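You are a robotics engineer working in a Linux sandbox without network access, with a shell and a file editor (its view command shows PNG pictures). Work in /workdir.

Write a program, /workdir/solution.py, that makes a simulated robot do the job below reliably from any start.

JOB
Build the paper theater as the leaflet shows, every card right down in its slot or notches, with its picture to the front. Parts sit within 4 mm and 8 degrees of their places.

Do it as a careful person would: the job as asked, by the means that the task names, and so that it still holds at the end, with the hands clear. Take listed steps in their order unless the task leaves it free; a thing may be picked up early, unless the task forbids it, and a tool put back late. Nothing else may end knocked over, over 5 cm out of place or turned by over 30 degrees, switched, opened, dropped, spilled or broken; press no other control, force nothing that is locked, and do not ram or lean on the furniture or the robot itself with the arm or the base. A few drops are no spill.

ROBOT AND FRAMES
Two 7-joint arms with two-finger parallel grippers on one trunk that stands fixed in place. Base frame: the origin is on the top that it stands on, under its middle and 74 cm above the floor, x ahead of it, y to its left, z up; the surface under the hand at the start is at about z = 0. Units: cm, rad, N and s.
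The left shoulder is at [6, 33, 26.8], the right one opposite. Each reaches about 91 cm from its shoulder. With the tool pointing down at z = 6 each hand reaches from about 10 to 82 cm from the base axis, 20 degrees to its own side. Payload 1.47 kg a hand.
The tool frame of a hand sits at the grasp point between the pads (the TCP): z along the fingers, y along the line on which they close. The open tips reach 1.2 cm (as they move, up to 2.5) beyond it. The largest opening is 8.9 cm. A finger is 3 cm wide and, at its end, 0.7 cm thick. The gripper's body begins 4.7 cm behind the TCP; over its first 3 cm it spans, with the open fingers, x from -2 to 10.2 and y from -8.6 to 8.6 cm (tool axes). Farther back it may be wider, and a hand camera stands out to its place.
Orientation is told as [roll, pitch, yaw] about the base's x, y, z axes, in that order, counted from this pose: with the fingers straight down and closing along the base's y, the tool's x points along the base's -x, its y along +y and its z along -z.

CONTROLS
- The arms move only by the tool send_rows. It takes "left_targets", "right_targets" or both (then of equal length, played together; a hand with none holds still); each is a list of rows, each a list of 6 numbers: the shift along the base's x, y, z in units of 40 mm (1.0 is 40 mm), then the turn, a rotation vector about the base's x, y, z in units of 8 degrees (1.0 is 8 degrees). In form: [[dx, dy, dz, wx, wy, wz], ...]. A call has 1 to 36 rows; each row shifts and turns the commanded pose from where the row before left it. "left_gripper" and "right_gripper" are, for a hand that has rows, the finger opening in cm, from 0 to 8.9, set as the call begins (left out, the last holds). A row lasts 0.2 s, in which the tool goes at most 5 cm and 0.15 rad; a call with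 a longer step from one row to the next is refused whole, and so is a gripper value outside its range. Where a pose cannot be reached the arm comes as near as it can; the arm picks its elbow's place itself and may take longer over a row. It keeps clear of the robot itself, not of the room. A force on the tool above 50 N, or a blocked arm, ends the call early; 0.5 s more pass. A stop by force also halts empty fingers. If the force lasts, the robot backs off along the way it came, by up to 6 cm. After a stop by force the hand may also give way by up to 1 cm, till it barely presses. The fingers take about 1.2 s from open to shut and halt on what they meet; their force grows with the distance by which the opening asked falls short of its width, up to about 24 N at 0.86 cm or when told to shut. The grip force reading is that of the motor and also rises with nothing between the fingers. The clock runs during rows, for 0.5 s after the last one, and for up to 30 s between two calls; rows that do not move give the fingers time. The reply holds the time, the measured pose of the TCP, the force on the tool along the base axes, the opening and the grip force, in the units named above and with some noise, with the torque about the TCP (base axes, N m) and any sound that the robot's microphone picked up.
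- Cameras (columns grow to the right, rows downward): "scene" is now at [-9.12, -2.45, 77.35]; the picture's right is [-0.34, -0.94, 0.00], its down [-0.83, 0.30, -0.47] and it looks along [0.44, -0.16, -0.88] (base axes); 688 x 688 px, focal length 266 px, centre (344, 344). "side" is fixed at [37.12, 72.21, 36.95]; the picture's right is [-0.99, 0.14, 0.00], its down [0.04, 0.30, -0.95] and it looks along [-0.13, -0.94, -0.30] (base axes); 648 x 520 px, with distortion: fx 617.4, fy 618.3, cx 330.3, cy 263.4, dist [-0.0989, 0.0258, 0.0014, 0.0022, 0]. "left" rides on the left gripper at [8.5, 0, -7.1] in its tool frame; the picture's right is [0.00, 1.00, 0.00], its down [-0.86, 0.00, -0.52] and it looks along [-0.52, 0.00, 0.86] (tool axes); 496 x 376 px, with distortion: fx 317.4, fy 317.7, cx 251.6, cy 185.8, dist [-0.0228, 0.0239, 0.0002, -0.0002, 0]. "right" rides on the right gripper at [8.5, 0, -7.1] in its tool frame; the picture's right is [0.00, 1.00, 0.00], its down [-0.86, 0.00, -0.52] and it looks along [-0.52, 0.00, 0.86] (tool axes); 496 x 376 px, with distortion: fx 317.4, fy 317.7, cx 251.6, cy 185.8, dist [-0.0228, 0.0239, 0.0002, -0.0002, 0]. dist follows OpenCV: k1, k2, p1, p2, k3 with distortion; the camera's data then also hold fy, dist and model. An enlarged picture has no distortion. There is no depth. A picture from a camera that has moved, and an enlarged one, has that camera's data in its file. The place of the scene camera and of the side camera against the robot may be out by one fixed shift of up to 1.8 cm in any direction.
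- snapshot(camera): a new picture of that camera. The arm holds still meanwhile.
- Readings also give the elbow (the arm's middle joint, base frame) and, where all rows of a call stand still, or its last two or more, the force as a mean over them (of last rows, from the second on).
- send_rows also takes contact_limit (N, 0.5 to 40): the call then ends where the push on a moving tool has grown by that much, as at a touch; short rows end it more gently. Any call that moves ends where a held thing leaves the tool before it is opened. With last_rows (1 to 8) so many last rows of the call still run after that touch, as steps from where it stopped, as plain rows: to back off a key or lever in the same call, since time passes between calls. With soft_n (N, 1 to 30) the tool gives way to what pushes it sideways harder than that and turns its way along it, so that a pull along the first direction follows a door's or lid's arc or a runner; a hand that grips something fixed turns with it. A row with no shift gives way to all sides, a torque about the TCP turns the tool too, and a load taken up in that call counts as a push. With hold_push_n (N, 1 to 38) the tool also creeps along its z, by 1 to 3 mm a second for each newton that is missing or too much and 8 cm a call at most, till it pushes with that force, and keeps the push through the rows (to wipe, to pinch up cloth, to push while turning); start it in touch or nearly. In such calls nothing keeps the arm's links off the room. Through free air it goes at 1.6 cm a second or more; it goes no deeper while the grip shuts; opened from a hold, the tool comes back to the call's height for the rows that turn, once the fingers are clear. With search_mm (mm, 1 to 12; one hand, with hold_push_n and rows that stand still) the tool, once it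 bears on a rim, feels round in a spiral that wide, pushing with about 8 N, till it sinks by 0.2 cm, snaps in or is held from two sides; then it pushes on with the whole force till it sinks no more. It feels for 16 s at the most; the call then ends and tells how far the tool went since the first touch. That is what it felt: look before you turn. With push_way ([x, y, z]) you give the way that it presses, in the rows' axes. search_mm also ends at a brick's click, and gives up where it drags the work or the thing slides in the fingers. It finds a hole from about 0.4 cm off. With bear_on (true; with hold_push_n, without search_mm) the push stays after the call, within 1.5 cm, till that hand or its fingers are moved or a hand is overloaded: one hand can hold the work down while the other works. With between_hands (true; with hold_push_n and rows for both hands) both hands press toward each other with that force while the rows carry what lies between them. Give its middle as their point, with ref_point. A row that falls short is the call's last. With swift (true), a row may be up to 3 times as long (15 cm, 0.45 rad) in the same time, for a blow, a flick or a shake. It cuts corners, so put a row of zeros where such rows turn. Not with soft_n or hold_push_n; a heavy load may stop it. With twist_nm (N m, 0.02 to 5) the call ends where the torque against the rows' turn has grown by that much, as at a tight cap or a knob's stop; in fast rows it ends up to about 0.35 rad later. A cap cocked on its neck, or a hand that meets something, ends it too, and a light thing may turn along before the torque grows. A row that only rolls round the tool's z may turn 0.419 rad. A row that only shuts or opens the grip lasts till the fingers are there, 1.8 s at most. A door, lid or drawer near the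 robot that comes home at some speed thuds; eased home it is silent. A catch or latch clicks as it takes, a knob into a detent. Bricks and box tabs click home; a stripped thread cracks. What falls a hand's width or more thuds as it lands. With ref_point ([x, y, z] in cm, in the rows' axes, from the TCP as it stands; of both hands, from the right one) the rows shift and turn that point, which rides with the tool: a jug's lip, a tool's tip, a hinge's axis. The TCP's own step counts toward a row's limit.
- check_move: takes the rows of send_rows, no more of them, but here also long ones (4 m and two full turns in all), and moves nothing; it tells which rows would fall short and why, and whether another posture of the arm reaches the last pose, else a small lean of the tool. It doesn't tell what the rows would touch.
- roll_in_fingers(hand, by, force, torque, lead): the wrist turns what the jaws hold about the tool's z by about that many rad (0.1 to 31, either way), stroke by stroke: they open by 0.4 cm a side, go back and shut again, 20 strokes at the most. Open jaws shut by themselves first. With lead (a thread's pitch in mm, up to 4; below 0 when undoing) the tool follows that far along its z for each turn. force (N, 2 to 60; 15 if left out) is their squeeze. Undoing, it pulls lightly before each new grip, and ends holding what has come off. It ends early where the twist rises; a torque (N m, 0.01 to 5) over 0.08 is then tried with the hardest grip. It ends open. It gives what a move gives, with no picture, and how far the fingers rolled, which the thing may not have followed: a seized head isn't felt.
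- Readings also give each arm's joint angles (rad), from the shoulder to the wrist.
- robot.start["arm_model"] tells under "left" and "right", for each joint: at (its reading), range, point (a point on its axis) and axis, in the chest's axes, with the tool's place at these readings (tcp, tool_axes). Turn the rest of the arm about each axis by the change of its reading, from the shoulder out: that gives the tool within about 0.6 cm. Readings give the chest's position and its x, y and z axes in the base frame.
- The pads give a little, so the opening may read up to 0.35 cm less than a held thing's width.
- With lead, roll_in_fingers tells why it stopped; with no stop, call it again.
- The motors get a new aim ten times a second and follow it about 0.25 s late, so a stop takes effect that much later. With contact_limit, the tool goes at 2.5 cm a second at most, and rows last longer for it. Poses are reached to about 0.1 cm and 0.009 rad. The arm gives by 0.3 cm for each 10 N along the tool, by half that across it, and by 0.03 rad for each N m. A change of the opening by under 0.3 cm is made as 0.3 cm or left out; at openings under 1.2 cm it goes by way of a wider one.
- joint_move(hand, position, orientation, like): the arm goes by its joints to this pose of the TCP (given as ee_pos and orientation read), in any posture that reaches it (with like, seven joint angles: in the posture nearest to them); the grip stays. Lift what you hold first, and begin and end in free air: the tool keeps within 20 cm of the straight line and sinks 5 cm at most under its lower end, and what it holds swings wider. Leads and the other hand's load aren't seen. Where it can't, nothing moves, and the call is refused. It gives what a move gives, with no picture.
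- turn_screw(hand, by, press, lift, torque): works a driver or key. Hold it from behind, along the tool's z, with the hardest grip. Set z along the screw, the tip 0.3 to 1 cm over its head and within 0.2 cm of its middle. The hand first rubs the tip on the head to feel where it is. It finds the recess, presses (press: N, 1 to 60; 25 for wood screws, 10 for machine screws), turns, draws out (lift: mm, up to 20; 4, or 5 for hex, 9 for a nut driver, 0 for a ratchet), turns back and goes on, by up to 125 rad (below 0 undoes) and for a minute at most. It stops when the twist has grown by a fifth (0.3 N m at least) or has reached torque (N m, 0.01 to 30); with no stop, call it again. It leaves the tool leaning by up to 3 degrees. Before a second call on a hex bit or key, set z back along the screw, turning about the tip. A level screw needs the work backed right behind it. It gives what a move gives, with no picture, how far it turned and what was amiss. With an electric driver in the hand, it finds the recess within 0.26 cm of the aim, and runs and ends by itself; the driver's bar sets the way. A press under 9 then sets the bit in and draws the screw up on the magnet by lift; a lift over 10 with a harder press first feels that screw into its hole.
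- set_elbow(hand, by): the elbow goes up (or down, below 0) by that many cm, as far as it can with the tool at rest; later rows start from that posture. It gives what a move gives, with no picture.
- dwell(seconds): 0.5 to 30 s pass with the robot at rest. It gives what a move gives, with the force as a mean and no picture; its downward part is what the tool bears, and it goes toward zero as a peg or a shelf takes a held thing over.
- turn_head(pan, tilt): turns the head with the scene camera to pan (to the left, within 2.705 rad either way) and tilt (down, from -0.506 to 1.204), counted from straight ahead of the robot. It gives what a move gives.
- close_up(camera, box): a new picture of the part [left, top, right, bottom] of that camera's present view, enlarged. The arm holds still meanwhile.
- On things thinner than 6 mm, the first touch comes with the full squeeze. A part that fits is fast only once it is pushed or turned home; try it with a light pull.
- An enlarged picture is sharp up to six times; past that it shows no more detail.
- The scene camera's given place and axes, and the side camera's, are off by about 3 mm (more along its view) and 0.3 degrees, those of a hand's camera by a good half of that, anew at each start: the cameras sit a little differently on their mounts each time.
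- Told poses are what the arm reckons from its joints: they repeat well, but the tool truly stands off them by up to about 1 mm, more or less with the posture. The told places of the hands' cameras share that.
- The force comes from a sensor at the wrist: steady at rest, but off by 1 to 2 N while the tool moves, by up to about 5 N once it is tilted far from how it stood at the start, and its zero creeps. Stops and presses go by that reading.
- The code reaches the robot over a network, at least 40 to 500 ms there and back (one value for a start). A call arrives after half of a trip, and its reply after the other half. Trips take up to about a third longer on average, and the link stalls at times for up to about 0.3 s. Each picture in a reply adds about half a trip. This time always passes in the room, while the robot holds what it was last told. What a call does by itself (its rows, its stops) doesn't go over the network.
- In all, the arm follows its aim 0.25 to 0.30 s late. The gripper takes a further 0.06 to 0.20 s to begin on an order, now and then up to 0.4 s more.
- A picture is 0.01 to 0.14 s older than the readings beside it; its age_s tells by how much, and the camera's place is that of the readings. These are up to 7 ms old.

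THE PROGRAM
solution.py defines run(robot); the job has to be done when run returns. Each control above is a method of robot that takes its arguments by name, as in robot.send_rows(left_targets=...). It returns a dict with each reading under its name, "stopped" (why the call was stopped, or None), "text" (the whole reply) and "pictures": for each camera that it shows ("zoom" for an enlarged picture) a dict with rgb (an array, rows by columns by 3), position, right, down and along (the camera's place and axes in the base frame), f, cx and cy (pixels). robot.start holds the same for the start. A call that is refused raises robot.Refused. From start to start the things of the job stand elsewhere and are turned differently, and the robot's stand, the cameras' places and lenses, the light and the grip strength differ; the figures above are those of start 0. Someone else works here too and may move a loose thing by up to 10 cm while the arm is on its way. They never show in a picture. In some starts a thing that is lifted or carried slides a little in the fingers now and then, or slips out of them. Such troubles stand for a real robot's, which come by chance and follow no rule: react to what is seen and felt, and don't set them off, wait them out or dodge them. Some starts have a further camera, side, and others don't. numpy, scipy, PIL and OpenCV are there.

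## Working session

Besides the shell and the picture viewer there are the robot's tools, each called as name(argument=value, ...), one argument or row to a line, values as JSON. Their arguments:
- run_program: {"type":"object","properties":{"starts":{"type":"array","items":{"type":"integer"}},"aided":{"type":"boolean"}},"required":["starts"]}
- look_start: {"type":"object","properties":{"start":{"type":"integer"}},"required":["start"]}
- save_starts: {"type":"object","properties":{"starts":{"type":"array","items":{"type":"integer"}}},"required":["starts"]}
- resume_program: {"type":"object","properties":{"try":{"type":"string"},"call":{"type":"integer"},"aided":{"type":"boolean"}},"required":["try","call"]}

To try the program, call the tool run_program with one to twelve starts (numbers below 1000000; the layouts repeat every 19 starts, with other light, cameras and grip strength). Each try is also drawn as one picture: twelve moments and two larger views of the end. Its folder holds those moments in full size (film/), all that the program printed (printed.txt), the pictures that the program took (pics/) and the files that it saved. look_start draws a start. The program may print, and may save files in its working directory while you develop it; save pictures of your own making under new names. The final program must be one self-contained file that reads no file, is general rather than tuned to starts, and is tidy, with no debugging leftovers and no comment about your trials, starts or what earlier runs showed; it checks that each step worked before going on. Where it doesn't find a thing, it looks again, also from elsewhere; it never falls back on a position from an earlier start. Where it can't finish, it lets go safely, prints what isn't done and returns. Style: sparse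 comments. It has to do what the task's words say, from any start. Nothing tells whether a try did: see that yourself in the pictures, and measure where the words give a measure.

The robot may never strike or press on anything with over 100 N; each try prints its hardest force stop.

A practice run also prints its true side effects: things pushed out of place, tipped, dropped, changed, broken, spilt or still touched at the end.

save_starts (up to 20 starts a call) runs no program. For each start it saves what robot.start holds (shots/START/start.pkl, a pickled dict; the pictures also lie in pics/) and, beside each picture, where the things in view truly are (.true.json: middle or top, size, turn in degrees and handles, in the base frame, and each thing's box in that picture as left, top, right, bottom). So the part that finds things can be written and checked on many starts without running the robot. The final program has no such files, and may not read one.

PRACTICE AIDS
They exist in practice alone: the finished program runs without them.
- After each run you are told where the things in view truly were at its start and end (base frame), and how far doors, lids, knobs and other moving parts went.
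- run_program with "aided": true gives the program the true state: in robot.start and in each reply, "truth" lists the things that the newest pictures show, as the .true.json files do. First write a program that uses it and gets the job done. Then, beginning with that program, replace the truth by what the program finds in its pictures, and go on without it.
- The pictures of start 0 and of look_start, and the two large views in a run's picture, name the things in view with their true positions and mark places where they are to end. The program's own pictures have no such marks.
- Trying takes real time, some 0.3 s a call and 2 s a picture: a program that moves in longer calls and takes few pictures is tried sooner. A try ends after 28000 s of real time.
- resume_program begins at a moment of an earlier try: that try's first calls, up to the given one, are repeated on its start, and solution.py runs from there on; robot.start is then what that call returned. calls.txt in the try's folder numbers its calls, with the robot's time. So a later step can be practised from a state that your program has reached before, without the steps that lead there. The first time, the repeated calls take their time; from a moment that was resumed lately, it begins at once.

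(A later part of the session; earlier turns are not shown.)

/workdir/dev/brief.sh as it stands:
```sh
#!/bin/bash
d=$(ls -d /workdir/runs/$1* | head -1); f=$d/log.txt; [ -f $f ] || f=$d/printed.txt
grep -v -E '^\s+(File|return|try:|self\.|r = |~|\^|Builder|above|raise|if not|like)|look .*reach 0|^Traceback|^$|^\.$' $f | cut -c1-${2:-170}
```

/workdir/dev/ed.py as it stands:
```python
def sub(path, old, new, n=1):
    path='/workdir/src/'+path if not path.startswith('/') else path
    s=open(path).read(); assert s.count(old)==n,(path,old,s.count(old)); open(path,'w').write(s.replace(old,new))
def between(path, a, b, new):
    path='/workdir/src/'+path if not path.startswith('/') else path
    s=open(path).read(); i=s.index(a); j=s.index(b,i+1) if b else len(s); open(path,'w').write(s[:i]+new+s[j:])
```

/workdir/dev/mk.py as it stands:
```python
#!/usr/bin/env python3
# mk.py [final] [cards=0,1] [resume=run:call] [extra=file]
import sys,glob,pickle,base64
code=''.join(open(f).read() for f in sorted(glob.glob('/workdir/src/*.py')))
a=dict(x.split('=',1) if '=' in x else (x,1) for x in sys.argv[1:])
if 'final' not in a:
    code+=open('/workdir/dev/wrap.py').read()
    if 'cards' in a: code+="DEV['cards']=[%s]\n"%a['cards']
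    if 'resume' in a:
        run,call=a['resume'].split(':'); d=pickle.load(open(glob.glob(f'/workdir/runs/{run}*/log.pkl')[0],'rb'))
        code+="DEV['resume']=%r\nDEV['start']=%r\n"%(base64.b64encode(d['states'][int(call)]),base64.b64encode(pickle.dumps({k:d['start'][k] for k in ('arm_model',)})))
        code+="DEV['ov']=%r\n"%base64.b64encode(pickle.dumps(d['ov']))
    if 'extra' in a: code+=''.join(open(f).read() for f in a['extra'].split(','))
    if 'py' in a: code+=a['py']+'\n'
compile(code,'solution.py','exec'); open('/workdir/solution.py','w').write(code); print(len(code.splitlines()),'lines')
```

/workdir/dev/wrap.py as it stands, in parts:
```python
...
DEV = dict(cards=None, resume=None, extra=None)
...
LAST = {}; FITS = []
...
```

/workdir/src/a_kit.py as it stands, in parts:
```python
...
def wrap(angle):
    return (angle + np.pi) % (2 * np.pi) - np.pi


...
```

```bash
                try:
                    self.go(hand, self.planner.best_station(hand, poses))
                except OutOfReach:
                    continue
                if self.load(hand) is None:
                    self.rig.fingers(hand, WIDE_OPEN)
                yield self.own_view(hand)

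    def find(self, *boards):
        self.park(*HANDS)
        near = [board.pose[:2, 3] for board in boards if board.pose is not None]
        missing = list(boards)
        for view in self.lookouts(near or [(30, -5), (30, 25), (28, -38)]):
            missing = [board for board in missing if not self.search(view, board)]
            if not missing:
                return
        raise Trouble(f"the {missing[0].name} was not found")

    def find_again(self, board):
        """A board that turns out to have stayed put keeps its pose, even if the next looks at it are poor."""
        last = board.pose
        self.find(board)
        if are_close(last, board.pose, 0.4, 0.025):
            board.pose, board.vouched_for = last, True

    def look(self, hand, board):
        """Takes a board's pose anew from the hand above it."""
        view, last = self.own_view(hand), board.pose
        for reach in (0, 1.5):
            fit = fit_board(view, board, last, self.cards_on(board), reach)
            if fit.quality > (0.7 if board.just_found or not reach else 0.85) and fit.count > 10:
                board.pose, board.just_found = levelled(fit.pose), False
                return
        if not board.vouched_for:
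            raise Moved(board)

    def calibrate_mount(self, hand):
        """Turns the hand above the bare base, which shows how its camera truly sits."""
        base = self.base
        x, y = base.pose[:2, 3]
        poses = [shift(max(x, 20), y, 22) @ turn(z=yaw) @ TOOL_DOWN for yaw in np.radians([0, 90, 180, 270])]
        posture = self.planner.best_station(hand, poses).posture
        self.park(other_hand(hand))
        self.rig.fingers(hand, WIDE_OPEN)
        views = []
        for roll in (-2.3, -0.77, 0.77, 2.3):
            self.travel(hand, np.r_[posture[:6], roll])
            self.rig.pause(hand)
            views.append(self.own_view(hand))
        for view in views[::-1]:
            fits = [fit_board(view, base, base.pose @ turn(z=yaw), [], 3) for yaw in (0, np.pi)]
            error, fit = camera_fix(views, base, levelled(max(fits, key=lambda fit: fit.quality).pose))
            if fit.quality > 0.8:
                self.mount_error[hand], base.pose = self.mount_error[hand] @ error, fit.pose
                return
        raise Moved(base)

    def base_from_head(self):
        """Where the head camera, as it is told to sit, sees the bare base."""
        self.park(*HANDS)
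        view = self.rig.close_up(apply(self.base.pose, corners((-14, 14, -11, 11, 0, 2))))
        fit = fit_board(view, self.base, self.base.pose, [], 3)
        for _ in range(3):
            fit = refine(view, fit.pose, board_edges(self.base, view.eye(fit.pose)), WOOD, (1, 1, 1, 1e-3, 1e-3, 0.01))
        if fit.quality < 0.7:
            raise Moved(self.base)
        return fit.pose

    def calibrate(self, hand):
        """Ties a hand's camera and the head camera to that hand's readings."""
        before = self.base_from_head()
        self.calibrate_mount(hand)
        after = self.base_from_head()
        if norm(after[:2, 3] - before[:2, 3]) > 0.3 or norm(rotvec(inverse(before) @ after)) > 0.02:
            raise Moved(self.base)
        self.head_error[hand] = self.base.pose @ inverse(after)
        return True

    def sighting(self, view, middle, viewer=None):
        spheres = [MAST_SPHERES]
        for hand, arm in self.planner.arms.items():
            spheres.append(arm.spheres(self.rig.joints(hand)[None])[0, (arm.links < 6) | (hand != viewer)])
        return Sighting(view, self.boards, self.standing(), np.vstack(spheres) + (0, 0, 0, 1.2), middle)

    def survey(self):
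        """Takes the view of the whole table, by which other things are later told from a fallen card."""
        self.find(*self.holders)
        self.overview = self.sighting(self.head_view(corners((-10, 55, -55, 50, 0, 0)), HANDS[0]), np.array([25, 0, 0]))
        return True

    def hand_sightings(self, hand, aim, bearings):
        """Sightings of a place along bearings that count from the slots of the nearest board."""
        yaw = yaw_of(min(self.boards, key=lambda board: norm(board.pose[:3, 3] - aim)).pose)
        self.rig.fingers(hand, WIDE_OPEN)
        for bearing in bearings:
            station = self.planner.view_station(hand, aim, yaw + deg(bearing))
            if station.cost < TOO_COSTLY:
                with contextlib.suppress(OutOfReach):
                    self.go(hand, station)
                    self.rig.pause(hand)
                    yield self.sighting(self.own_view(hand), aim, hand)

    def hunt(self, card, middle, doubted):
        """Looks round a place from ever more sides; gives how sure it is, the card's pose and the sightings."""
        hunt, aim = Hunt(card, middle, self.boards, self.overview), middle
        hand = min(HANDS, key=lambda hand: norm(self.planner.arms[hand].points[0] - middle))
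        self.park(*HANDS)
        hunt.add(self.sighting(self.head_view(middle + corners((-22, 22, -22, 22, 0, 0)), hand), middle))
        for bearings, wanted in HUNT_ROUNDS:
            for sighting in self.hand_sightings(hand, aim * (1, 1, 0) + (0, 0, 2), bearings):
                hunt.add(sighting)
            pose, rank, lead = hunt.verdict(self.standing(), doubted)
            sureness, centre = rank + min(lead, 0.4), apply(pose, card.centre)
            if sureness > wanted and norm((centre - aim)[:2]) < 10:
                break
            aim = centre if sureness > 0.7 else middle
        return sureness, pose, hunt.sightings

    def locate(self, card, doubted):
        """Hunts for a card where it was last held, then before that, then all over the table."""
        places = self.trail + [np.array([x, y, 0.0]) for x, y in ((14, 0), (30, 25), (30, -28), (40, 0))]
        results = []
        for count, middle in enumerate(places):
            results.append(self.hunt(card, middle, doubted))
            sureness, pose, sightings = max(results, key=lambda result: result[0])
            if sureness > max(0.8 - 0.07 * count, 0.55):
                return pose, sightings
            if not count:
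                for board in self.boards:
                    with contextlib.suppress(Trouble):
                        self.find_again(board)
        raise GivenUp(f"the {card.name} has dropped and was not found")


# ---------------------------------------------------------------- the job

SEATED = 0.3
ATTEMPTS = 30
SLOT_TRIES = [(0, 0), (0, 0.13), (0, -0.13), (0.25, 0.06), (-0.25, -0.06), (0, 0.26), (0, -0.26)]
NOTCH_TRIES = [(0, 0), (0.25, 0), (-0.25, 0), (0, 0.25), (0, -0.25)]


class Record:
    """What has been tried with the card at hand."""

    def __init__(self):
        self.plans, self.tools, self.poses = [], [], []
        self.misses = self.presses = 0
        self.origin = None


class Builder(Surveyor):
    """Takes each card to its place."""

    def __init__(self, robot):
        super().__init__(robot)
        self.plan, self.tried = None, Record()

    def shut_on(self, card, hand, hold, opening):
        """Shuts the fingers; tells whether they hold a card."""
        self.rig.fingers(hand, 0)
        if not 0.12 < self.rig.opening(hand) < 0.7:
            self.rig.fingers(hand, opening)
            return False
        self.hand, self.card, self.hold, self.tried.misses = hand, card, hold, 0
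        return True

    def lift(self, gently):
        self.rig.rise(self.hand, gently, 0.4)
        self.check_grip()
        self.card.berth = None
        self.clear_upward(self.hand)
        self.check_grip()

    def pick(self, card):
        self.plan = plan = self.planner.plan(card, self.tried.plans)
        hand, berth = plan.hand, card.berth
        self.rig.fingers(hand, pick_opening(card))
        self.go(hand, plan.pick)
        self.look(hand, berth.board)
        self.tried.origin, self.trail = berth, []
        self.note_place(card, berth.pose)
        fingers_in = card.height - apply(inverse(plan.hold), corners(hand_boxes(0)[0]))[:, 2].min()
        try:
            self.descend(hand, berth.pose @ shift(z=fingers_in + 1) @ inverse(plan.hold))
            self.look(hand, berth.board)
            self.descend(hand, berth.pose @ inverse(plan.hold), fingers_in + 0.6)
            if not self.shut_on(card, hand, plan.hold, pick_opening(card)):
                raise Trouble("the fingers did not close on the card")
        except (Moved, OutOfReach):
            raise
        except Trouble:
            self.tried.plans.append(plan)
            card.berth = None
            raise
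        self.lift(berth.depth + 0.7)

    def fit_held(self, view, tool):
        """Fits the held card, which may have slid; a fallen one may also face the other way."""
        card, fits = self.card, []
        guesses = [(np.eye(4), 0.7, 0.08)] + [(shift(z=down) @ turn(y=angle), 1.6, 0.2)
                                              for down in (0, 1.2) for angle in (0, 0.3, -0.3)]
        for hold in [self.hold] if card.facing_known else [self.hold, self.hold @ turn(z=np.pi)]:
            tries = []
            for guess, reach, swing in guesses:
                tries.append(fit_card(view, card, tool @ guess @ hold, reach, swing))
                if tries[-1].quality > 0.93:
                    break
            fits.append(max(tries, key=lambda fit: fit.quality))
        if card.facing_known:
            return fits[0]
        return max(fits, key=lambda fit: fit.quality + 0.2 * (shows_a_picture(view, card, fit.pose) == (view.eye(fit.pose)[1] < 0)))

    def show(self):
        """Holds the card up to the head camera, if need be both ways round, to see how it sits in the fingers."""
        hand, card = self.hand, self.card
        ends = [self.rig.joints(hand)] + ([self.plan.landing.station.posture] if self.plan.landing.berth else [])
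        for show in sorted(self.planner.show_stations(hand, self.load(hand)), key=lambda show: norm(show.posture - ends).sum()):
            self.go(hand, show)
            self.rig.pause(hand)
            self.check_grip()
            tool = self.rig.tool(hand)
            around = corners((-card.half_width - 3, card.half_width + 3, 0, 0, -3.5, card.height + 2))
            fit = self.fit_held(self.head_view(apply(tool @ self.hold, around), hand).behind(hand_solids(tool, 0.3)), tool)
            if fit.quality > 0.75:
                self.hold = inverse(tool) @ (self.unbiased(tool, fit.pose) if card.facing_known else fit.pose)
                card.facing_known = True
                return
        raise Trouble("the head camera does not make out the card in the fingers")

    def unbiased(self, tool, seen):
        """A card does not rise or creep level in the fingers: where it seems to, the head camera's place is corrected."""
        off = inverse(tool @ self.plan.hold) @ seen
        aside, _, rise = off[:3, 3]
        if self.tried.poses or max(abs(aside), abs(rise)) > 0.35 or norm(rotvec(off)) > 0.012:
            return seen
        correction = shift(*-seen[:3, :3] @ (0.6 * aside, 0, max(rise, 0)))
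        self.head_error[self.hand] = correction @ self.head_error[self.hand]
        return correction @ seen

    def tool_for(self, pose):
        return pose @ inverse(self.hold)

    def height_above(self, pose):
        """How far the held card is above a pose."""
        return (inverse(pose) @ self.rig.tool(self.hand) @ self.hold)[2, 3]

    def slant(self, berth):
        """How a card leans as it enters: a long foot goes in by one corner, and the slot guides the rest."""
        if not berth.is_slot or self.card.half_foot < 5:
            return np.eye(4)
        corner = math.copysign(self.card.half_foot, apply(inverse(self.hold), (1, 0, 0))[0])
        return shift(corner) @ turn(y=0.4 / corner) @ shift(-corner)

    def feed_in(self, berth, goal, early):
        """Pushes the card to a goal; where it lands on a rim, lifts it and tries a little aside."""
        hand, slant, rim = self.hand, self.slant(berth), berth.depth - early
        for aside in SLOT_TRIES if berth.is_slot else NOTCH_TRIES:
            def at(height, lean=np.eye(4)):
                return self.tool_for(goal @ shift(*aside, height) @ lean)

            if slant[2, 3]:
                self.rig.line(hand, [at(rim + 0.6, slant), at(rim - 0.55, slant)], 0.12, 3.5)
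                if self.height_above(goal @ slant) < rim - 0.3:
                    self.rig.line(hand, [at(max(rim - 1, 0)), at(0 if early else -0.3)], 0.12, 8)
            else:
                self.rig.line(hand, [at(rim + 0.6), at(0 if early else -0.3)], 0.12, 8)
            self.check_grip()
            above = self.height_above(goal)
            if above < min(0.7, rim - 0.3):
                return above
            self.rig.rise(hand, max(rim + 0.9 + slant[2, 3] - above, 0.5), 0.5)
            if above > rim + slant[2, 3] + 0.45:
                raise Trouble("the card has slid in the fingers")
        raise Trouble("the card does not go in")

    def place(self, landing):
        hand, card, berth, release = self.hand, self.card, landing.berth, landing.release
        self.go(hand, landing.station)
        self.rig.pause(hand)
        self.check_grip()
        self.look(hand, berth.board)
        early = release[2, 3]
        self.descend(hand, self.tool_for(berth.pose @ release @ shift(z=berth.depth - early + 1.2) @ self.slant(berth)))
        self.look(hand, berth.board)
        above = early + self.feed_in(berth, berth.pose @ release, early)
        self.rig.fingers(hand, RELEASE_OPENING)
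        pushed_squarely = abs(inverse(self.hold)[0, 3]) < 5
        card.berth, card.home, self.card = berth, berth in card.seats and abs(above) < 0.25 and pushed_squarely, None
        self.rig.rise(hand, 3, 0.6)
        self.clear_upward(hand)

    def press_home(self, card):
        """Presses on a card's top with shut fingertips, and feels whether it is right down."""
        hand, hold, station = self.planner.press_plan(card, {hand: self.rig.joints(hand) for hand in HANDS})
        self.rig.fingers(hand, 0)
        self.go(hand, station)
        self.look(hand, self.base)
        self.tried.presses += 1
        touching = card.berth.pose @ inverse(hold)
        self.rig.line(hand, [shift(z=card.berth.depth + 0.6) @ touching], 0.5, 5, rest=1)
        for force in (4, 10):
            self.rig.line(hand, [shift(z=-0.6) @ touching], 0.12, force)
            above = self.rig.tool(hand)[2, 3] - touching[2, 3]
            if above < 0.2:
                break
        self.rig.rise(hand, 2, 0.6)
        self.clear_upward(hand)
        if abs(above) > SEATED:
            self.note_place(card, card.berth.pose)
            card.berth = None
            raise Trouble("the card is not right down in its place")
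        card.home = True
        return above

    def lay_down(self):
        """Lays the held card flat on the table."""
        hand, terrain = self.hand, Terrain(self.boards, self.standing(), [self.overview])
        station = laying_station(self.planner, terrain, self.card, hand, self.hold)
        self.go(hand, station)
        self.rig.line(hand, [station.low], 0.5, 4)
        self.check_grip()
        self.rig.fingers(hand, 3)
        self.card = None
        self.rig.line(hand, [self.rig.aim[hand] @ shift(z=-7)], 1)
        self.clear_upward(hand)

    def put_down(self, card):
        """Sets the held card in its seat; if it does not go in as it is held, in a holder, or else on the table."""
        misses = self.tried.misses
        landing = self.planner.landing(card, self.hand, self.hold, card.seats if misses < 2 else [], card.rests if misses < 4 else [])
        if landing.berth is not self.plan.landing.berth:
            self.tried.plans.append(self.plan)
        if landing.berth:
            self.place(landing)
        else:
            self.lay_down()

    def berth_at(self, card, pose):
        """The seat or the holder's slot in which a card stands upright at this pose, if any."""
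        for seat in card.seats:
            if card.mismatch(pose, seat.pose) < (1.2 if self.tried.presses < 2 else 0.35) and self.tried.presses < 4:
                return seat
        origin = self.tried.origin
        for holder in self.holders:
            local = inverse(holder.pose) @ pose
            for _, v, _ in holder.slots:
                places = [shift(local[0, 3], v, 0.5) @ turn(z=yaw) for yaw in (0, np.pi)]
                for place in sorted(places, key=lambda place: place[0, 0] * -origin.local[0, 0]):
                    if card.mismatch(local, place) < 0.4 + 0.04 * card.height:
                        return Berth(holder, place, origin.depth)
        return None

    def seize(self, card, grasp):
        """Moves the open fingers over the edge of a fallen card, and lifts it."""
        self.plan = plan = grasp.plan
        hand = plan.hand
        self.tried.tools.append((hand, grasp.tool))
        self.rig.fingers(hand, grasp.opening)
        self.go(hand, plan.pick)
        self.descend(hand, plan.pick.low)
        self.rig.line(hand, [grasp.tool], 0.3, 5)
        short = (inverse(self.rig.tool(hand)) @ grasp.tool)[2, 3]
        if not self.shut_on(card, hand, shift(z=short) @ plan.hold, grasp.opening):
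            self.rig.line(hand, [plan.pick.low], 0.5)
            raise Trouble("the fingers did not close on the fallen card")
        self.lift(4)

    def drag(self, slide):
        """Slides a lying card along under the fingertips."""
        hand, first = slide.hand, slide.tools[0]
        self.tried.tools.append((hand, first))
        self.rig.fingers(hand, slide.opening)
        self.go(hand, slide.station)
        self.descend(hand, shift(z=2) @ first)
        self.rig.line(hand, [shift(z=-1.5) @ first], 0.2, 3)
        level = shift(z=self.rig.aim[hand][2, 3] - first[2, 3])
        self.rig.wipe(hand, level @ slide.tools[1:], 5)
        self.rig.rise(hand, 2, 0.5)
        self.clear_upward(hand)

    def recover(self, card):
        """Finds a lost card, and takes it up or gets it to where it can be taken."""
        pose, sightings = self.locate(card, self.tried.poses)
        self.tried.poses.append(pose)
        self.trail = []
        self.note_place(card, pose)
        card.berth = self.berth_at(card, pose)
        if card.berth:
            card.facing_known &= card.berth in card.seats or are_close(card.berth.pose, self.tried.origin.pose, 3, 0.1)
            return
        card.facing_known = False
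        terrain = Terrain(self.boards, self.standing(), [self.overview, *sightings], apply(pose, card.fine))
        salvage = Salvage(self.planner, card, pose, terrain, self.tried.tools)
        grasp = salvage.grasp()
        slide = None if grasp.plan and grasp.plan.landing.berth else salvage.slide()
        if slide:
            self.drag(slide)
            self.note_place(card, slide.motion @ pose)
        elif grasp.plan:
            self.seize(card, grasp)
        else:
            raise Trouble("no hand gets at the fallen card")

    def advance(self, card):
        """Takes a card a stage nearer home from wherever it has got to; tells whether it is there."""
        if self.card is None and card.berth is None:
            self.recover(card)
        elif self.card is None and card.berth in card.seats:
            self.press_home(card)
        else:
            try:
                if self.card is None:
                    self.pick(card)
                if self.tried.misses < 5:
                    self.show()
                self.put_down(card)
            except Moved:
                raise
            except Trouble as trouble:
                self.tried.misses += 1
                if isinstance(trouble, OutOfReach):
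                    self.tried.plans.append(self.plan)
                raise
        return card.home

    def persist(self, step, *arguments):
        """Repeats a step until it tells that it is through."""
        last, moved = "it took too many attempts", None
        for _ in range(ATTEMPTS):
            try:
                for board in self.boards:
                    board.vouched_for = False
                if moved:
                    self.find_again(moved)
                    moved = None
                if step(*arguments):
                    return
            except Moved as trouble:
                moved = trouble.board
            except Trouble as trouble:
                last = str(trouble)
        raise GivenUp(last)

    def prepare(self):
        self.park(*HANDS)
        self.rig.face_the_table()
        self.find(*self.boards)
        for hand in HANDS:
            self.persist(self.calibrate, hand)
        self.persist(self.survey)

    def build(self):
        self.prepare()
        for card in self.cards:
            self.tried = Record()
            self.persist(self.advance, card)

    def withdraw(self):
        """Lays down any card that is still held, and takes the hands away."""
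        if self.card is not None:
            with contextlib.suppress(Trouble):
                self.lay_down()
        for hand in HANDS:
            with contextlib.suppress(Trouble):
                self.park(hand)


def run(robot):
    builder = Builder(robot)
    try:
        builder.build()
    except (Trouble, GivenUp) as trouble:
        missing = ", ".join(card.name for card in builder.cards if not card.home)
        print(f"Not finished, because {trouble}. Not in place: {missing}.")
    builder.withdraw()
E
python3 - <<'E'
import sys; sys.path.insert(0,'/workdir/dev')
from ed import *
sub('a_kit.py','''class OutOfReach(Trouble):''','''class GivenUp(Exception):
    """The job cannot be finished."""


class OutOfReach(Trouble):''')
W='/workdir/dev/wrap.py'
between(W,'def snapshot_state','_line = Rig.line','''def berth_state(b, c, berth):
    if berth is None: return None
    if berth in c.seats + c.rests: return (c.seats + c.rests).index(berth)
    return (b.boards.index(berth.board), berth.local, berth.depth)
def berth_from(b, c, s):
    return None if s is None else (c.seats + c.rests)[s] if isinstance(s, int) else Berth(b.boards[s[0]], s[1], s[2])
OV = {}
def snapshot_state(b):
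    cur = next((c for c in b.cards if not c.home), b.cards[-1])
    if b.overview is not None and not OV:
        v = b.overview.view
        OV.update(view={k: x for k, x in v.__dict__.items() if k not in ('rgb', 'clear')}, jpg=cv2.imencode('.jpg', v.rgb.astype(np.uint8), [1, 93])[1], boards=[x.pose for x in b.boards], joints={h: b.rig.joints(h) for h in HANDS})
    return pickle.dumps(dict(boards={k: v.pose for k, v in boards(b).items()}, cards=[(berth_state(b, c, c.berth), c.home, c.facing_known) for c in b.cards], mount=b.mount_error, head=b.head_error,
        trail=b.trail, origin=berth_state(b, cur, b.tried.origin), headview={k: (v if k not in ('rgb', 'clear') else None) for k, v in b.rig.head.__dict__.items()}))
def restore_state(b, blob):
    d = pickle.loads(base64.b64decode(blob)); OV.update(pickle.loads(base64.b64decode(DEV['ov'])))
    v = View(dict(PX.start['pictures']['scene'], rgb=cv2.imdecode(OV['jpg'], 1))); v.__dict__.update(OV['view'])
    for x, p in zip(b.boards, OV['boards']): x.pose = p
    joints = b.rig.joints; b.rig.joints = lambda h: OV['joints'][h]; b.overview = b.sighting(v, np.array([25, 0, 0])); b.rig.joints = joints
    for k, v in d['boards'].items(): boards(b)[k].pose = v
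    for c, (s, home, fk) in zip(b.cards, d['cards']): c.berth, c.home, c.facing_known = berth_from(b, c, s), home, fk
    b.mount_error, b.head_error, b.trail = d['mount'], d['head'], d['trail']
    cur = next(c for c in b.cards if not c.home); DEV['origin'] = (cur, berth_from(b, cur, d['origin']))
    b.rig.head = View(PX.start['pictures']['scene']); b.rig.head.__dict__.update({k: v for k, v in d['headview'].items() if v is not None})
''')
sub(W,'''    if card.home or (DEV['cards'] is not None and self.cards.index(card) not in DEV['cards']): return True
''','''    if card.home or (DEV['cards'] is not None and self.cards.index(card) not in DEV['cards']): return True
    if self.tried.origin is None and DEV.get('origin') and DEV['origin'][0] is card: self.tried.origin = DEV['origin'][1]
''')
sub(W,'''def report(truth):''','''def pose_text(card, p): return 'c(%.1f %.1f %.1f) n%s up%s' % (*apply(p, card.centre), np.round(p[:3, 1], 2), np.round(p[:3, 2], 2))
TRUE = {}
def true_text(card):
    key = 'notched rail' if 'rail' in card.name else card.name; ts = [t for t in BD.rig.state.get('truth', []) if t['name'].startswith(key)]
    return ' '.join('T%s y%.0f t%.0f' % (t['centre'], t['yaw'], t['tilt']) for t in ts)
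_verdict = Hunt.verdict
def verdict(self, *a):
    t = time.process_time(); r = _verdict(self, *a)
    print('  #%d verdict n%d r%.2f l%.2f' % (PX.n, len(self.sightings), *r[1:]), pose_text(self.card, r[0]), 'mid', np.round(apply(r[0], (0, 0, self.card.height / 2)), 1), true_text(self.card)); FITS.append(('verdict', PX.npic, self.card.name, r, [s.view.pose for s in self.sightings])); return r
Hunt.verdict = verdict
_recover = Builder.recover
def recover(self, card):
    STATES[PX.n] = snapshot_state(self); print('>> recover %s #%d t%.0f' % (card.name, PX.n, PX.t)); _recover(self, card)
    if card.berth: print('  berth', card.berth.board.name, fp(card.berth.local), card.facing_known)
Builder.recover = recover
def _grasp(self, g):
    if not g.plan: return print('  no grasp')
    h = inverse(g.plan.hold); print('  grasp %s c%.1f lean %.0f tip(%.1f %.1f) pitch %.0f z%s -> %s' % (g.plan.hand, g.cost, math.degrees(math.atan2(-h[0, 2], -h[2, 2])), *apply(h, (0, 0, TIP))[::2], math.degrees(math.asin((inverse(self.pose) @ g.tool)[1, 2])), np.round(g.tool[:3, 2], 2), g.plan.landing.berth and g.plan.landing.berth.board.name))
wrap_method(Salvage, 'grasp', _grasp)
wrap_method(Salvage, 'slide', lambda s, r: print('  slide', r and '%s c%.1f n%d o%.1f lean %.0f edge %.2f to %s' % (r.hand, r.cost, len(r.tools), r.opening, math.degrees(math.acos(min(1, -r.tools[0][2, 2]))), s.terrain.edge, pose_text(s.card, r.motion @ s.pose))))
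wrap_method(Rig, 'wipe', lambda s, r, h, p, f: print('    #%d wiped err' % PX.n, np.round((s.tool(h) - p[-1])[:3, 3], 2), np.round(rotvec(s.tool(h) @ inverse(p[-1])) * 1000), 'F', s.state[h + '_ft_force']))
wrap_method(Builder, 'lay_down', lambda s, r: print('  #%d laid down' % PX.n, s.trail[0]))
wrap_method(Builder, 'shut_on', lambda s, r, c, h, *a: s.tried.poses and print('  #%d shut' % PX.n, r, s.rig.opening(h), s.rig.state[h + '_ft_force']))
wrap_method(Builder, 'survey', lambda s, r: print('  edge %.2f' % table_edge(s.overview)))
_pict = shows_a_picture
def shows_a_picture(view, card, pose):
    r = _pict(view, card, pose); print('    picture', r, 'front toward camera', view.eye(pose)[1] < 0); return r
def report(truth):''')
sub(W,"states=STATES, fits=FITS,","states=STATES, ov=OV, fits=FITS,")
sub(W,"""    if DEV['resume']: PX.start = dict(PX.start)""","""    if DEV['resume']: PX.start = dict(PX.start)""")
sub('/workdir/dev/mk.py','''    if 'extra' in a''','''        code+="DEV['ov']=%r\\n"%base64.b64encode(pickle.dumps(d['ov']))
    if 'extra' in a''')
sub('/workdir/dev/mk.py',"code+=open(a['extra']).read()","code+=''.join(open(f).read() for f in a['extra'].split(','))\n    if 'py' in a: code+=a['py']+'\\n'")
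sub('/workdir/dev/mk.py',"x.split('=') if","x.split('=',1) if")
X='/workdir/dev/x_drop.py'
sub(X,"b.rig.rows(h, [row] * 3, 0.62)","b.rig.rows(h, [row] * 3, **{h + '_gripper': 0.62})")
sub(X,"any(s.posture is posture for s in self.shows[hand])","any(np.allclose(s.posture, posture) for s in self.planner.show_stations(hand, self.load(hand)))")
E
python3 dev/mk.py extra=dev/x_drop.py cards=0,1,2,3,4 "py=DROPS={'pine tree':('show',0.9),'cottage':('lift',0.9),'hedgehog':('show',0.7)}" && python3 -m pyflakes solution.py 2>/dev/null | head; python3 -c "
import importlib.util,sys
s=importlib.util.spec_from_file_location('s','solution.py'); m=importlib.util.module_from_spec(s); s.loader.exec_module(m); print('ok')"
```

```text
2427 lines
ok
```

```bash
cd /workdir && python3 - <<'E'
import sys; sys.path.insert(0,'/workdir/dev')
from ed import *
W='/workdir/dev/wrap.py'
sub(W,"    cur = next((c for c in b.cards if not c.home), b.cards[-1])\n","    cur = LAST.get('cur', b.cards[0])\n")
sub(W,"trail=b.trail,","trail=b.trail, cur=b.cards.index(cur),")
sub(W,"cur = next(c for c in b.cards if not c.home); DEV","cur = b.cards[d['cur']]; DEV['first'] = d['cur']; DEV")
sub(W,"    if self.tried.origin is None and DEV","    if self.cards.index(card) < DEV.get('first', 0): return True\n    LAST['cur'] = card\n    if self.tried.origin is None and DEV")
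E
python3 dev/mk.py extra=dev/x_drop.py cards=2,3 "py=DROPS={'pine tree':('show',0.95),'cottage':('lift',0.9)}"
```

```text
2429 lines
```

run_program(
  starts=[6,13],
  aided=true,
)

```text
start 6: the program ran to its end; ended at 465 s after 313 calls; force stops 0; side effects: theater pine is still touched; picture: runs/020_start6/film.png
truly, at the start (base frame, cm): theater base middle [27.4, -11.0, 1.1], turned -1.0 degrees; night sky card middle [37.3, -32.5, 7.5], turned -90.0 degrees; hill card middle [38.4, 13.4, 4.3], turned -93.0 degrees; pine tree card middle [29.9, -37.7, 5.2], turned -90.0 degrees; cottage card middle [31.0, 9.8, 4.4], turned -93.0 degrees; hedgehog card middle [29.8, -28.2, 3.2], turned -90.0 degrees; toadstool card middle [31.5, 18.8, 3.6], turned -93.0 degrees; fence card middle [22.7, -32.5, 2.4], turned -90.0 degrees; stage arch middle [42.3, 13.2, 7.5], turned -93.0 degrees; notched rail middle [27.6, 14.0, 2.2], turned -93.0 degrees; notched rail middle [26.3, -32.5, 2.2], turned -90.0 degrees; moon hanger middle [33.5, -32.5, 4.0], turned -90.0 degrees; cloud hanger middle [34.8, 13.6, 3.3], turned -93.0 degrees; card holder middle [29.9, -32.5, 0.9], turned -90.0 degrees; card holder middle [34.8, 13.6, 0.9], turned -93.0 degrees; leaflet middle [61.9, 2.4, 13.3], turned -81.0 degrees
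truly, at the end (base frame, cm): theater base middle [27.4, -11.0, 1.1], turned -1.0 degrees; night sky card middle [37.3, -32.5, 7.5], turned -90.0 degrees; hill card middle [38.4, 13.4, 4.3], turned -93.0 degrees; pine tree card middle [1.8, -8.1, 26.5], turned -105.0 degrees; cottage card middle [31.0, 9.8, 4.4], turned -93.0 degrees; hedgehog card middle [29.8, -28.2, 3.2], turned -90.0 degrees; toadstool card middle [31.5, 18.8, 3.6], turned -93.0 degrees; fence card middle [22.7, -32.5, 2.4], turned -90.0 degrees; stage arch middle [42.3, 13.2, 7.5], turned -93.0 degrees; notched rail middle [27.6, 14.0, 2.2], turned -93.0 degrees; notched rail middle [26.3, -32.5, 2.2], turned -90.0 degrees; moon hanger middle [33.5, -32.5, 4.0], turned -90.0 degrees; cloud hanger middle [34.8, 13.6, 3.3], turned -93.0 degrees; dauber cap middle [24.3, 52.5, 1.0], turned 90.0 degrees
Not finished, because the right arm fell short. Not in place TRUTH bad=12: BAD night 10.27 -27.32 -0.20 y-89 t2 | BAD hil END t465 calls 313 pics 43 cpu 68

start 13: the program ran to its end; ended at 1117 s after 529 calls; force stops 0; side effects: theater pine is still touched; picture: runs/020_start13/film.png
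truly, at the start (base frame, cm): theater base middle [21.0, 13.2, 1.1], turned -39.0 degrees; night sky card middle [28.7, -14.5, 7.5], turned -95.0 degrees; hill card middle [41.5, 40.0, 4.3], turned -105.0 degrees; pine tree card middle [20.9, -19.1, 5.2], turned -95.0 degrees; cottage card middle [33.6, 38.0, 4.4], turned -105.0 degrees; hedgehog card middle [21.7, -9.6, 3.2], turned -95.0 degrees; toadstool card middle [35.8, 46.7, 3.6], turned -105.0 degrees; fence card middle [14.1, -13.3, 2.4], turned -95.0 degrees; stage arch middle [45.3, 39.1, 7.5], turned -105.0 degrees; notched rail middle [31.1, 42.8, 2.2], turned -105.0 degrees; notched rail middle [17.7, -13.6, 2.2], turned -95.0 degrees; moon hanger middle [24.9, -14.2, 4.0], turned -95.0 degrees; cloud hanger middle [38.0, 40.9, 3.3], turned -105.0 degrees; leaflet middle [63.3, 2.5, 13.3], turned -90.0 degrees; mini mister middle [38.3, 58.5, 4.1], turned -90.0 degrees; card holder middle [38.0, 40.9, 0.9], turned -105.0 degrees
truly, at the end (base frame, cm): theater base middle [26.2, 17.6, 1.1], turned -39.0 degrees; night sky card middle [28.7, -14.5, 7.5], turned -95.0 degrees; hill card middle [41.5, 40.0, 4.3], turned -105.0 degrees; pine tree card middle [5.2, 8.6, 28.5], turned 105.0 degrees; cottage card middle [33.6, 38.0, 4.4], turned -105.0 degrees; hedgehog card middle [21.7, -9.6, 3.2], turned -95.0 degrees; toadstool card middle [35.8, 46.7, 3.6], turned -105.0 degrees; fence card middle [14.1, -13.3, 2.4], turned -95.0 degrees; stage arch middle [45.3, 39.1, 7.5], turned -105.0 degrees; notched rail middle [31.1, 42.8, 2.2], turned -105.0 degrees; notched rail middle [17.7, -13.6, 2.2], turned -95.0 degrees; moon hanger middle [24.9, -14.2, 4.0], turned -95.0 degrees; cloud hanger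 middle [38.0, 40.9, 3.3], turned -105.0 degrees; card holder middle [21.3, -13.9, 0.9], turned -95.0 degrees; heart page middle [13.8, -60.3, 1.5], turned -88.0 degrees; flower page middle [22.8, -60.3, 1.5], turned -92.0 degrees
Not finished, because the left arm fell short. Not in place: TRUTH bad=12: BAD night 22.01 -29.50 -0.20 y-56 t2 | BAD hil END t1116 calls 529 pics 91 cpu 148
```

```bash
cd /workdir && bash dev/brief.sh 020_start6 210 | head -60; echo; bash dev/brief.sh 020_start13 210 | head -70
```

```text
  #5 found theater base (28.54 -11.24 -0.99°)
  #5 found holder of the stage arch (36.01 13.81 -92.75°)
  #29 found holder of the night sky (29.88 -32.77 -89.54°)
  camera_fix [0.021 0.072 0.046] [ 2.403 -1.615 -0.851] (27.36 -11.05 -1.06°) q1.00 n1169
  head left [-0.79   0.021 -1.205] [ 0.645 -1.111  0.61 ]
  camera_fix [ 0.006  0.189 -0.109] [2.312 0.29  0.165] (27.52 -11.09 -1.16°) q1.00 n1177
  head right [-0.622  0.012 -1.186] [ 0.687 -1.022 -1.337]
  #66 found holder of the stage arch (34.93 13.67 -92.81°)
  #69 found holder of the night sky (30.03 -32.59 -89.68°)
  edge -5.15
== pine tree #70 t114 right cost 0.9 lean 0 u -0.0
  HARNESS drop show 0.95
   SOUND #81 heard thud
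   ! #83 show: Trouble the card has slipped out of the fingers
>> recover pine tree #83 t139
  #93 verdict n3 r1.35 l0.63 c(9.0 -8.5 0.1) n[-0. -0.  1.] up[-1.   0.1  0. ] mid [ 8.4 -8.4  0.2] T[8.3, -8.4, 0.2] y-96 t90
  no grasp
  slide left c10.1 n8 o2.5 lean 0 edge -5.15 to c(2.0 -9.5 0.1) n[-0. -0.  1.] up[-1.    0.09  0.  ]
    #101 line STOP z2.78 err [ 0.02  0.02 -1.53] [ 2. -2.  1.] F [-0.3, -0.3, 0.0] 2.47 3
    #102 wiped err [ 0.05 -0.07 -0.02] [ 3. -3. -4.] F [1.6, 0.3, 5.7]
   SHORT #104 row 8 (row 8: the arm would meet the other arm; short by 0.7 cm and 0.0 rad)
>> recover pine tree #104 t196
  #116 verdict n3 r1.04 l0.69 c(4.2 -8.9 0.3) n[-0.01  0.13 -0.99] up[-0.99  0.12  0.02] mid [ 3.7 -8.8  0.3] T[3.6, -8.8, 0.2] y-97 t90
  no grasp
  slide right c13.3 n4 o2.5 lean 0 edge -5.15 to c(1.2 -9.0 0.3) n[-0.01  0.13 -0.99] up[-0.99  0.11  0.02]
    #122 line STOP z2.82 err [-0.02 -0.03 -1.58] [-0. -2. -2.] F [-0.1, 0.2, 1.0] 2.52 3
    #123 wiped err [-0.02 -0.   -0.01] [ 2.  1. -3.] F [1.2, -0.4, 4.4]
>> recover pine tree #125 t247
  #137 verdict n3 r1.00 l0.35 c(2.3 -8.7 0.3) n[-0.    0.14 -0.99] up[-0.99  0.12  0.02] mid [ 1.7 -8.6  0.4] T[1.7, -8.5, 0.2] y-97 t90
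  no grasp
  slide left c15.2 n4 o0.0 lean 0 edge -5.15 to c(-0.7 -8.7 0.3) n[-0.01  0.14 -0.99] up[-1.    0.08  0.02]
    #146 line STOP z2.71 err [-0.01 -0.   -1.41] [-0. -2. -2.] F [0.4, -0.4, 0.4] 0.0 3
    #147 wiped err [-0.04  0.01 -0.04] [-3. -4. -2.] F [0.6, -0.7, 3.6]
>> recover pine tree #149 t304
   REFUSED #160 joint_move right [ 1.6  -0.26 -0.03  2.29  0.11  1.35  0.42] it found no way there; nothing moved
   REFUSED #162 joint_move right [ 1.6  -0.26 -0.03  2.29  0.11  1.35  0.42] it found no way there; nothing moved
   REFUSED #164 joint_move right [ 1.6  -0.26 -0.03  2.29  0.11  1.35  0.42] it found no way there; nothing moved
   SHORT #165 row 2 (row 2: the arm would meet the robot's body; short by 0.6 cm and 0.035 rad)
  #165 verdict n2 r1.25 l0.54 c(-0.2 -8.9 0.4) n[-0.    0.12 -0.99] up[-0.99  0.1   0.02] mid [-0.8 -8.8  0.4] T[-0.9, -8.7, 0.2] y-96 t90
  no grasp
  slide right c15.0 n3 o2.5 lean 0 edge -5.15 to c(-2.3 -8.8 0.4) n[-0.02  0.12 -0.99] up[-1.   -0.    0.02]
    #171 line STOP z2.83 err [-0.03 -0.01 -1.52] [-0.  3.  1.] F [0.1, 0.1, 1.0] 2.52 3
    #172 wiped err [ 0.04  0.04 -0.02] [ 1. -2. -2.] F [1.1, 0.2, 3.8]
>> recover pine tree #174 t358
   REFUSED #184 joint_move right [ 1.64 -0.26 -0.03  2.29  0.12  1.34  0.45] it found no way there; nothing moved
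   REFUSED #186 joint_move right [ 1.64 -0.26 -0.03  2.29  0.12  1.34  0.45] it found no way there; nothing moved
   REFUSED #188 joint_move right [ 1.64 -0.26 -0.03  2.29  0.12  1.34  0.45] it found no way there; nothing moved
   SHORT #189 row 2 (row 2: the arm would meet the robot's body; short by 1.6 cm and 0.07 rad)
  #189 verdict n2 r0.93 l0.35 c(-1.9 -8.6 0.4) n[-0.03  0.12 -0.99] up[-1.    0.02  0.03] mid [-2.5 -8.6  0.4] T[-2.5, -8.5, 0.2] y-91 t90
   REFUSED #191 joint_move right [ 1.84 -0.71 -0.1   2.39 -0.24  1.6  -0.88] it found no way there; nothing moved
  #199 verdict n4 r0.94 l0.36 c(-1.8 -8.5 0.1) n[ 0. -0.  1.] up[-1.    0.02  0.  ] mid [-2.4 -8.5  0.2] T[-2.5, -8.5, 0.2] y-91 t90
  grasp right c3.0 lean 0 tip(0.0 7.5) pitch 0 z[ 1.   -0.02 -0.  ] -> theater base
  #206 shut True 0.29 [-0.3, -0.1, 0.1]
   REFUSED #209 joint_move right [ 1.32 -0.11 -0.44  1.62 -0.1   2.16 -0.43] it found no way there; nothing moved
   REFUSED #210 joint_move right [ 1.96  0.13 -0.21  1.82 -0.37  2.19  0.36] it found no way there; nothing moved
   REFUSED #211 joint_move right [ 2.28  0.25 -0.09  1.92 -0.5   2.2   0.76] it found no way there; nothing moved
   SHORT #212 row 4 (row 4: the arm would meet the robot's body; short by 1.0 cm and 0.07 rad)
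   ! #212 show: OutOfReach the right arm fell short
   REFUSED #213 joint_move right [ 1.29 -0.11 -0.45  1.59 -0.04  2.16 -0.46] it found no way there; nothing moved
   REFUSED #214 joint_move right [ 1.86  0.07 -0.25  1.79 -0.3   2.17  0.24] it found no way there; nothing moved

  #6 found theater base (22.43 14.29 -38.74°)
  #6 found holder of the night sky (22.81 -12.87 -94.79°)
  #26 found holder of the stage arch (38.02 40.68 -104.30°)
  camera_fix [-0.096 -0.053  0.163] [1.766 0.952 0.779] (21.09 13.18 -38.84°) q1.00 n1136
  head left [-1.229 -1.048 -1.156] [-1.013  0.464 -2.583]
  camera_fix [ 0.237  0.176 -0.478] [ 0.156 -3.421 -2.407] (21.04 13.17 -38.75°) q1.00 n1172
  head right [-1.253 -1.065 -1.153] [-1.009  0.464 -0.993]
  #63 found holder of the night sky (21.45 -13.93 -94.91°)
  #64 found holder of the stage arch (38.20 40.88 -104.80°)
  edge -4.98
== pine tree #65 t115 left cost 7.9 lean 0 u -0.0
  HARNESS drop show 0.95
   SOUND #77 heard thud
   ! #79 show: Trouble the card has slipped out of the fingers
>> recover pine tree #79 t155
  #90 verdict n3 r1.17 l0.45 c(8.9 4.4 0.1) n[-0.  0.  1.] up[-0.86 -0.51 -0.  ] mid [8.4 4.1 0.1] T[8.3, 4.2, 0.2] y121 t90
  no grasp
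  slide right c12.8 n13 o2.5 lean 0 edge -4.98 to c(0.9 9.5 0.1) n[-0.  0.  1.] up[-1.    0.03 -0.  ]
    #97 line STOP z2.82 err [ 0.04 -0.04 -1.57] [-0. -3. -0.] F [-0.4, -0.5, 0.2] 2.49 3
    #98 wiped err [ 0.03  0.09 -0.03] [-1. -2.  4.] F [1.9, 0.1, 5.3]
>> recover pine tree #100 t218
  #111 verdict n3 r1.16 l0.42 c(3.2 8.4 0.1) n[ 0. -0.  1.] up[-1.   -0.02  0.  ] mid [2.6 8.4 0.2] T[2.4, 8.5, 0.2] y91 t90
  no grasp
  slide left c11.7 n7 o2.5 lean 0 edge -4.98 to c(-2.3 9.5 0.1) n[ 0. -0.  1.] up[-0.97  0.26  0.  ]
    #116 line STOP z2.82 err [-0.    0.05 -1.57] [1. 4. 3.] F [0.2, 0.3, 0.4] 2.52 3
    #117 wiped err [-0.04 -0.02 -0.01] [-0. -3. -2.] F [1.1, 0.3, 3.7]
>> recover pine tree #119 t275
  #127 verdict n2 r1.20 l0.60 c(-0.8 8.4 0.2) n[0. 0. 1.] up[-0.98  0.19  0.  ] mid [-1.4  8.5  0.2] T[-1.5, 8.5, 0.2] y79 t90
  no grasp
  slide left c17.7 n2 o2.5 lean 0 edge -4.98 to c(-2.3 8.5 0.2) n[0. 0. 1.] up[-0.97  0.26  0.  ]
    #132 line STOP z2.82 err [ 0.01  0.01 -1.57] [ 3.  2. -3.] F [-0.3, -0.3, 0.1] 2.49 3
    #133 wiped err [-0.06 -0.08 -0.01] [-3. -3. -0.] F [0.8, -0.2, 3.3]
>> recover pine tree #135 t324
  #143 verdict n2 r1.11 l0.52 c(-1.3 8.3 0.2) n[-0. -0. -1.] up[-0.98  0.22  0.  ] mid [-1.9  8.4  0.2] T[-2.0, 8.4, 0.2] y77 t90
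  grasp left c14.8 lean 0 tip(0.9 7.6) pitch 40 z[ 0.75 -0.17 -0.64] -> theater base
  #151 shut False 2.16 [0.2, -0.2, -0.7]
   ! #152 advance: Trouble the fingers did not close on the fallen card
>> recover pine tree #152 t372
  #161 verdict n2 r1.08 l0.31 c(-1.4 8.3 0.2) n[0. 0. 1.] up[-0.97  0.22  0.  ] mid [-2.   8.4  0.2] T[-2.2, 8.5, 0.2] y77 t90
  grasp left c5.3 lean 15 tip(-0.2 7.5) pitch -20 z[ 0.94  0.03 -0.34] -> theater base
  #168 shut False 1.88 [0.2, 0.3, -1.1]
   ! #169 advance: Trouble the fingers did not close on the fallen card
>> recover pine tree #169 t426
   REFUSED #171 joint_move left [ 1.07 -0.04  0.1   1.86 -0.34  2.03 -1.24] it found no way there; nothing moved
   REFUSED #172 joint_move left [ 1.76  0.08  0.13  1.95 -0.43  2.03 -1.61] it found no way there; nothing moved
   REFUSED #173 joint_move left [ 2.11  0.14  0.15  2.   -0.48  2.02 -1.79] it found no way there; nothing moved
   SHORT #174 row 5 (row 5: the arm would meet the robot's body; short by 1.5 cm and 0.087 rad)
   ! #174 advance: OutOfReach the left arm fell short
>> recover pine tree #174 t431
  #182 verdict n2 r0.97 l0.18 c(-1.5 8.4 0.6) n[0.06 0.38 0.92] up[-0.97  0.23 -0.03] mid [-2.1  8.5  0.6] T[-2.2, 8.5, 0.2] y77 t90
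  #191 verdict n4 r0.95 l0.16 c(-1.5 8.3 0.5) n[-0.08 -0.15 -0.99] up[-0.97  0.22  0.05] mid [-2.1  8.4  0.5] T[-2.2, 8.5, 0.2] y77 t90
  grasp left c14.8 lean -0 tip(0.9 7.6) pitch 40 z[ 0.69 -0.27 -0.67] -> theater base
  #199 shut False 2.24 [0.0, 0.1, -1.0]
   ! #200 advance: Trouble the fingers did not close on the fallen card
>> recover pine tree #200 t502
  #209 verdict n2 r1.04 l0.46 c(-0.8 8.2 0.1) n[0. 0. 1.] up[-0.97  0.24  0.  ] mid [-1.4  8.4  0.2] T[-1.6, 8.4, 0.2] y76 t90
  grasp left c26.2 lean 15 tip(0.4 7.4) pitch -40 z[ 0.77  0.01 -0.64] -> theater base
   REFUSED #211 joint_move left [ 2.35 -0.36 -0.1   1.92 -0.34  2.11 -1.24] it found no way there; nothing moved
   REFUSED #213 joint_move left [ 2.35 -0.36 -0.1   1.92 -0.34  2.11 -1.24] it found no way there; nothing moved
   REFUSED #214 joint_move left [ 2.08 -0.54 -0.1   2.16 -0.22  1.92 -0.5 ] it found no way there; nothing moved
   SHORT #215 row 8 (row 8: the arm would meet the robot's body; short by 0.5 cm and 0.087 rad)
   ! #215 advance: OutOfReach the left arm fell short
>> recover pine tree #215 t533
  #223 verdict n2 r0.94 l0.41 c(-0.8 8.2 0.3) n[0.03 0.09 1.  ] up[-0.97  0.24  0.  ] mid [-1.4  8.3  0.3] T[-1.6, 8.4, 0.2] y76 t90
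  grasp left c32.2 lean 15 tip(0.4 7.4) pitch -40 z[ 0.75 -0.04 -0.66] -> theater base
   REFUSED #225 joint_move left [ 2.34 -0.39 -0.09  1.96 -0.36  2.08 -1.19] it found no way there; nothing moved
   REFUSED #227 joint_move left [ 2.34 -0.39 -0.09  1.96 -0.36  2.08 -1.19] it found no way there; nothing moved
   REFUSED #228 joint_move left [ 2.08 -0.57 -0.09  2.18 -0.24  1.89 -0.47] it found no way there; nothing moved
   SHORT #229 row 8 (row 8: the arm would meet the robot's body; short by 0.5 cm and 0.087 rad)
   ! #229 advance: OutOfReach the left arm fell short
```

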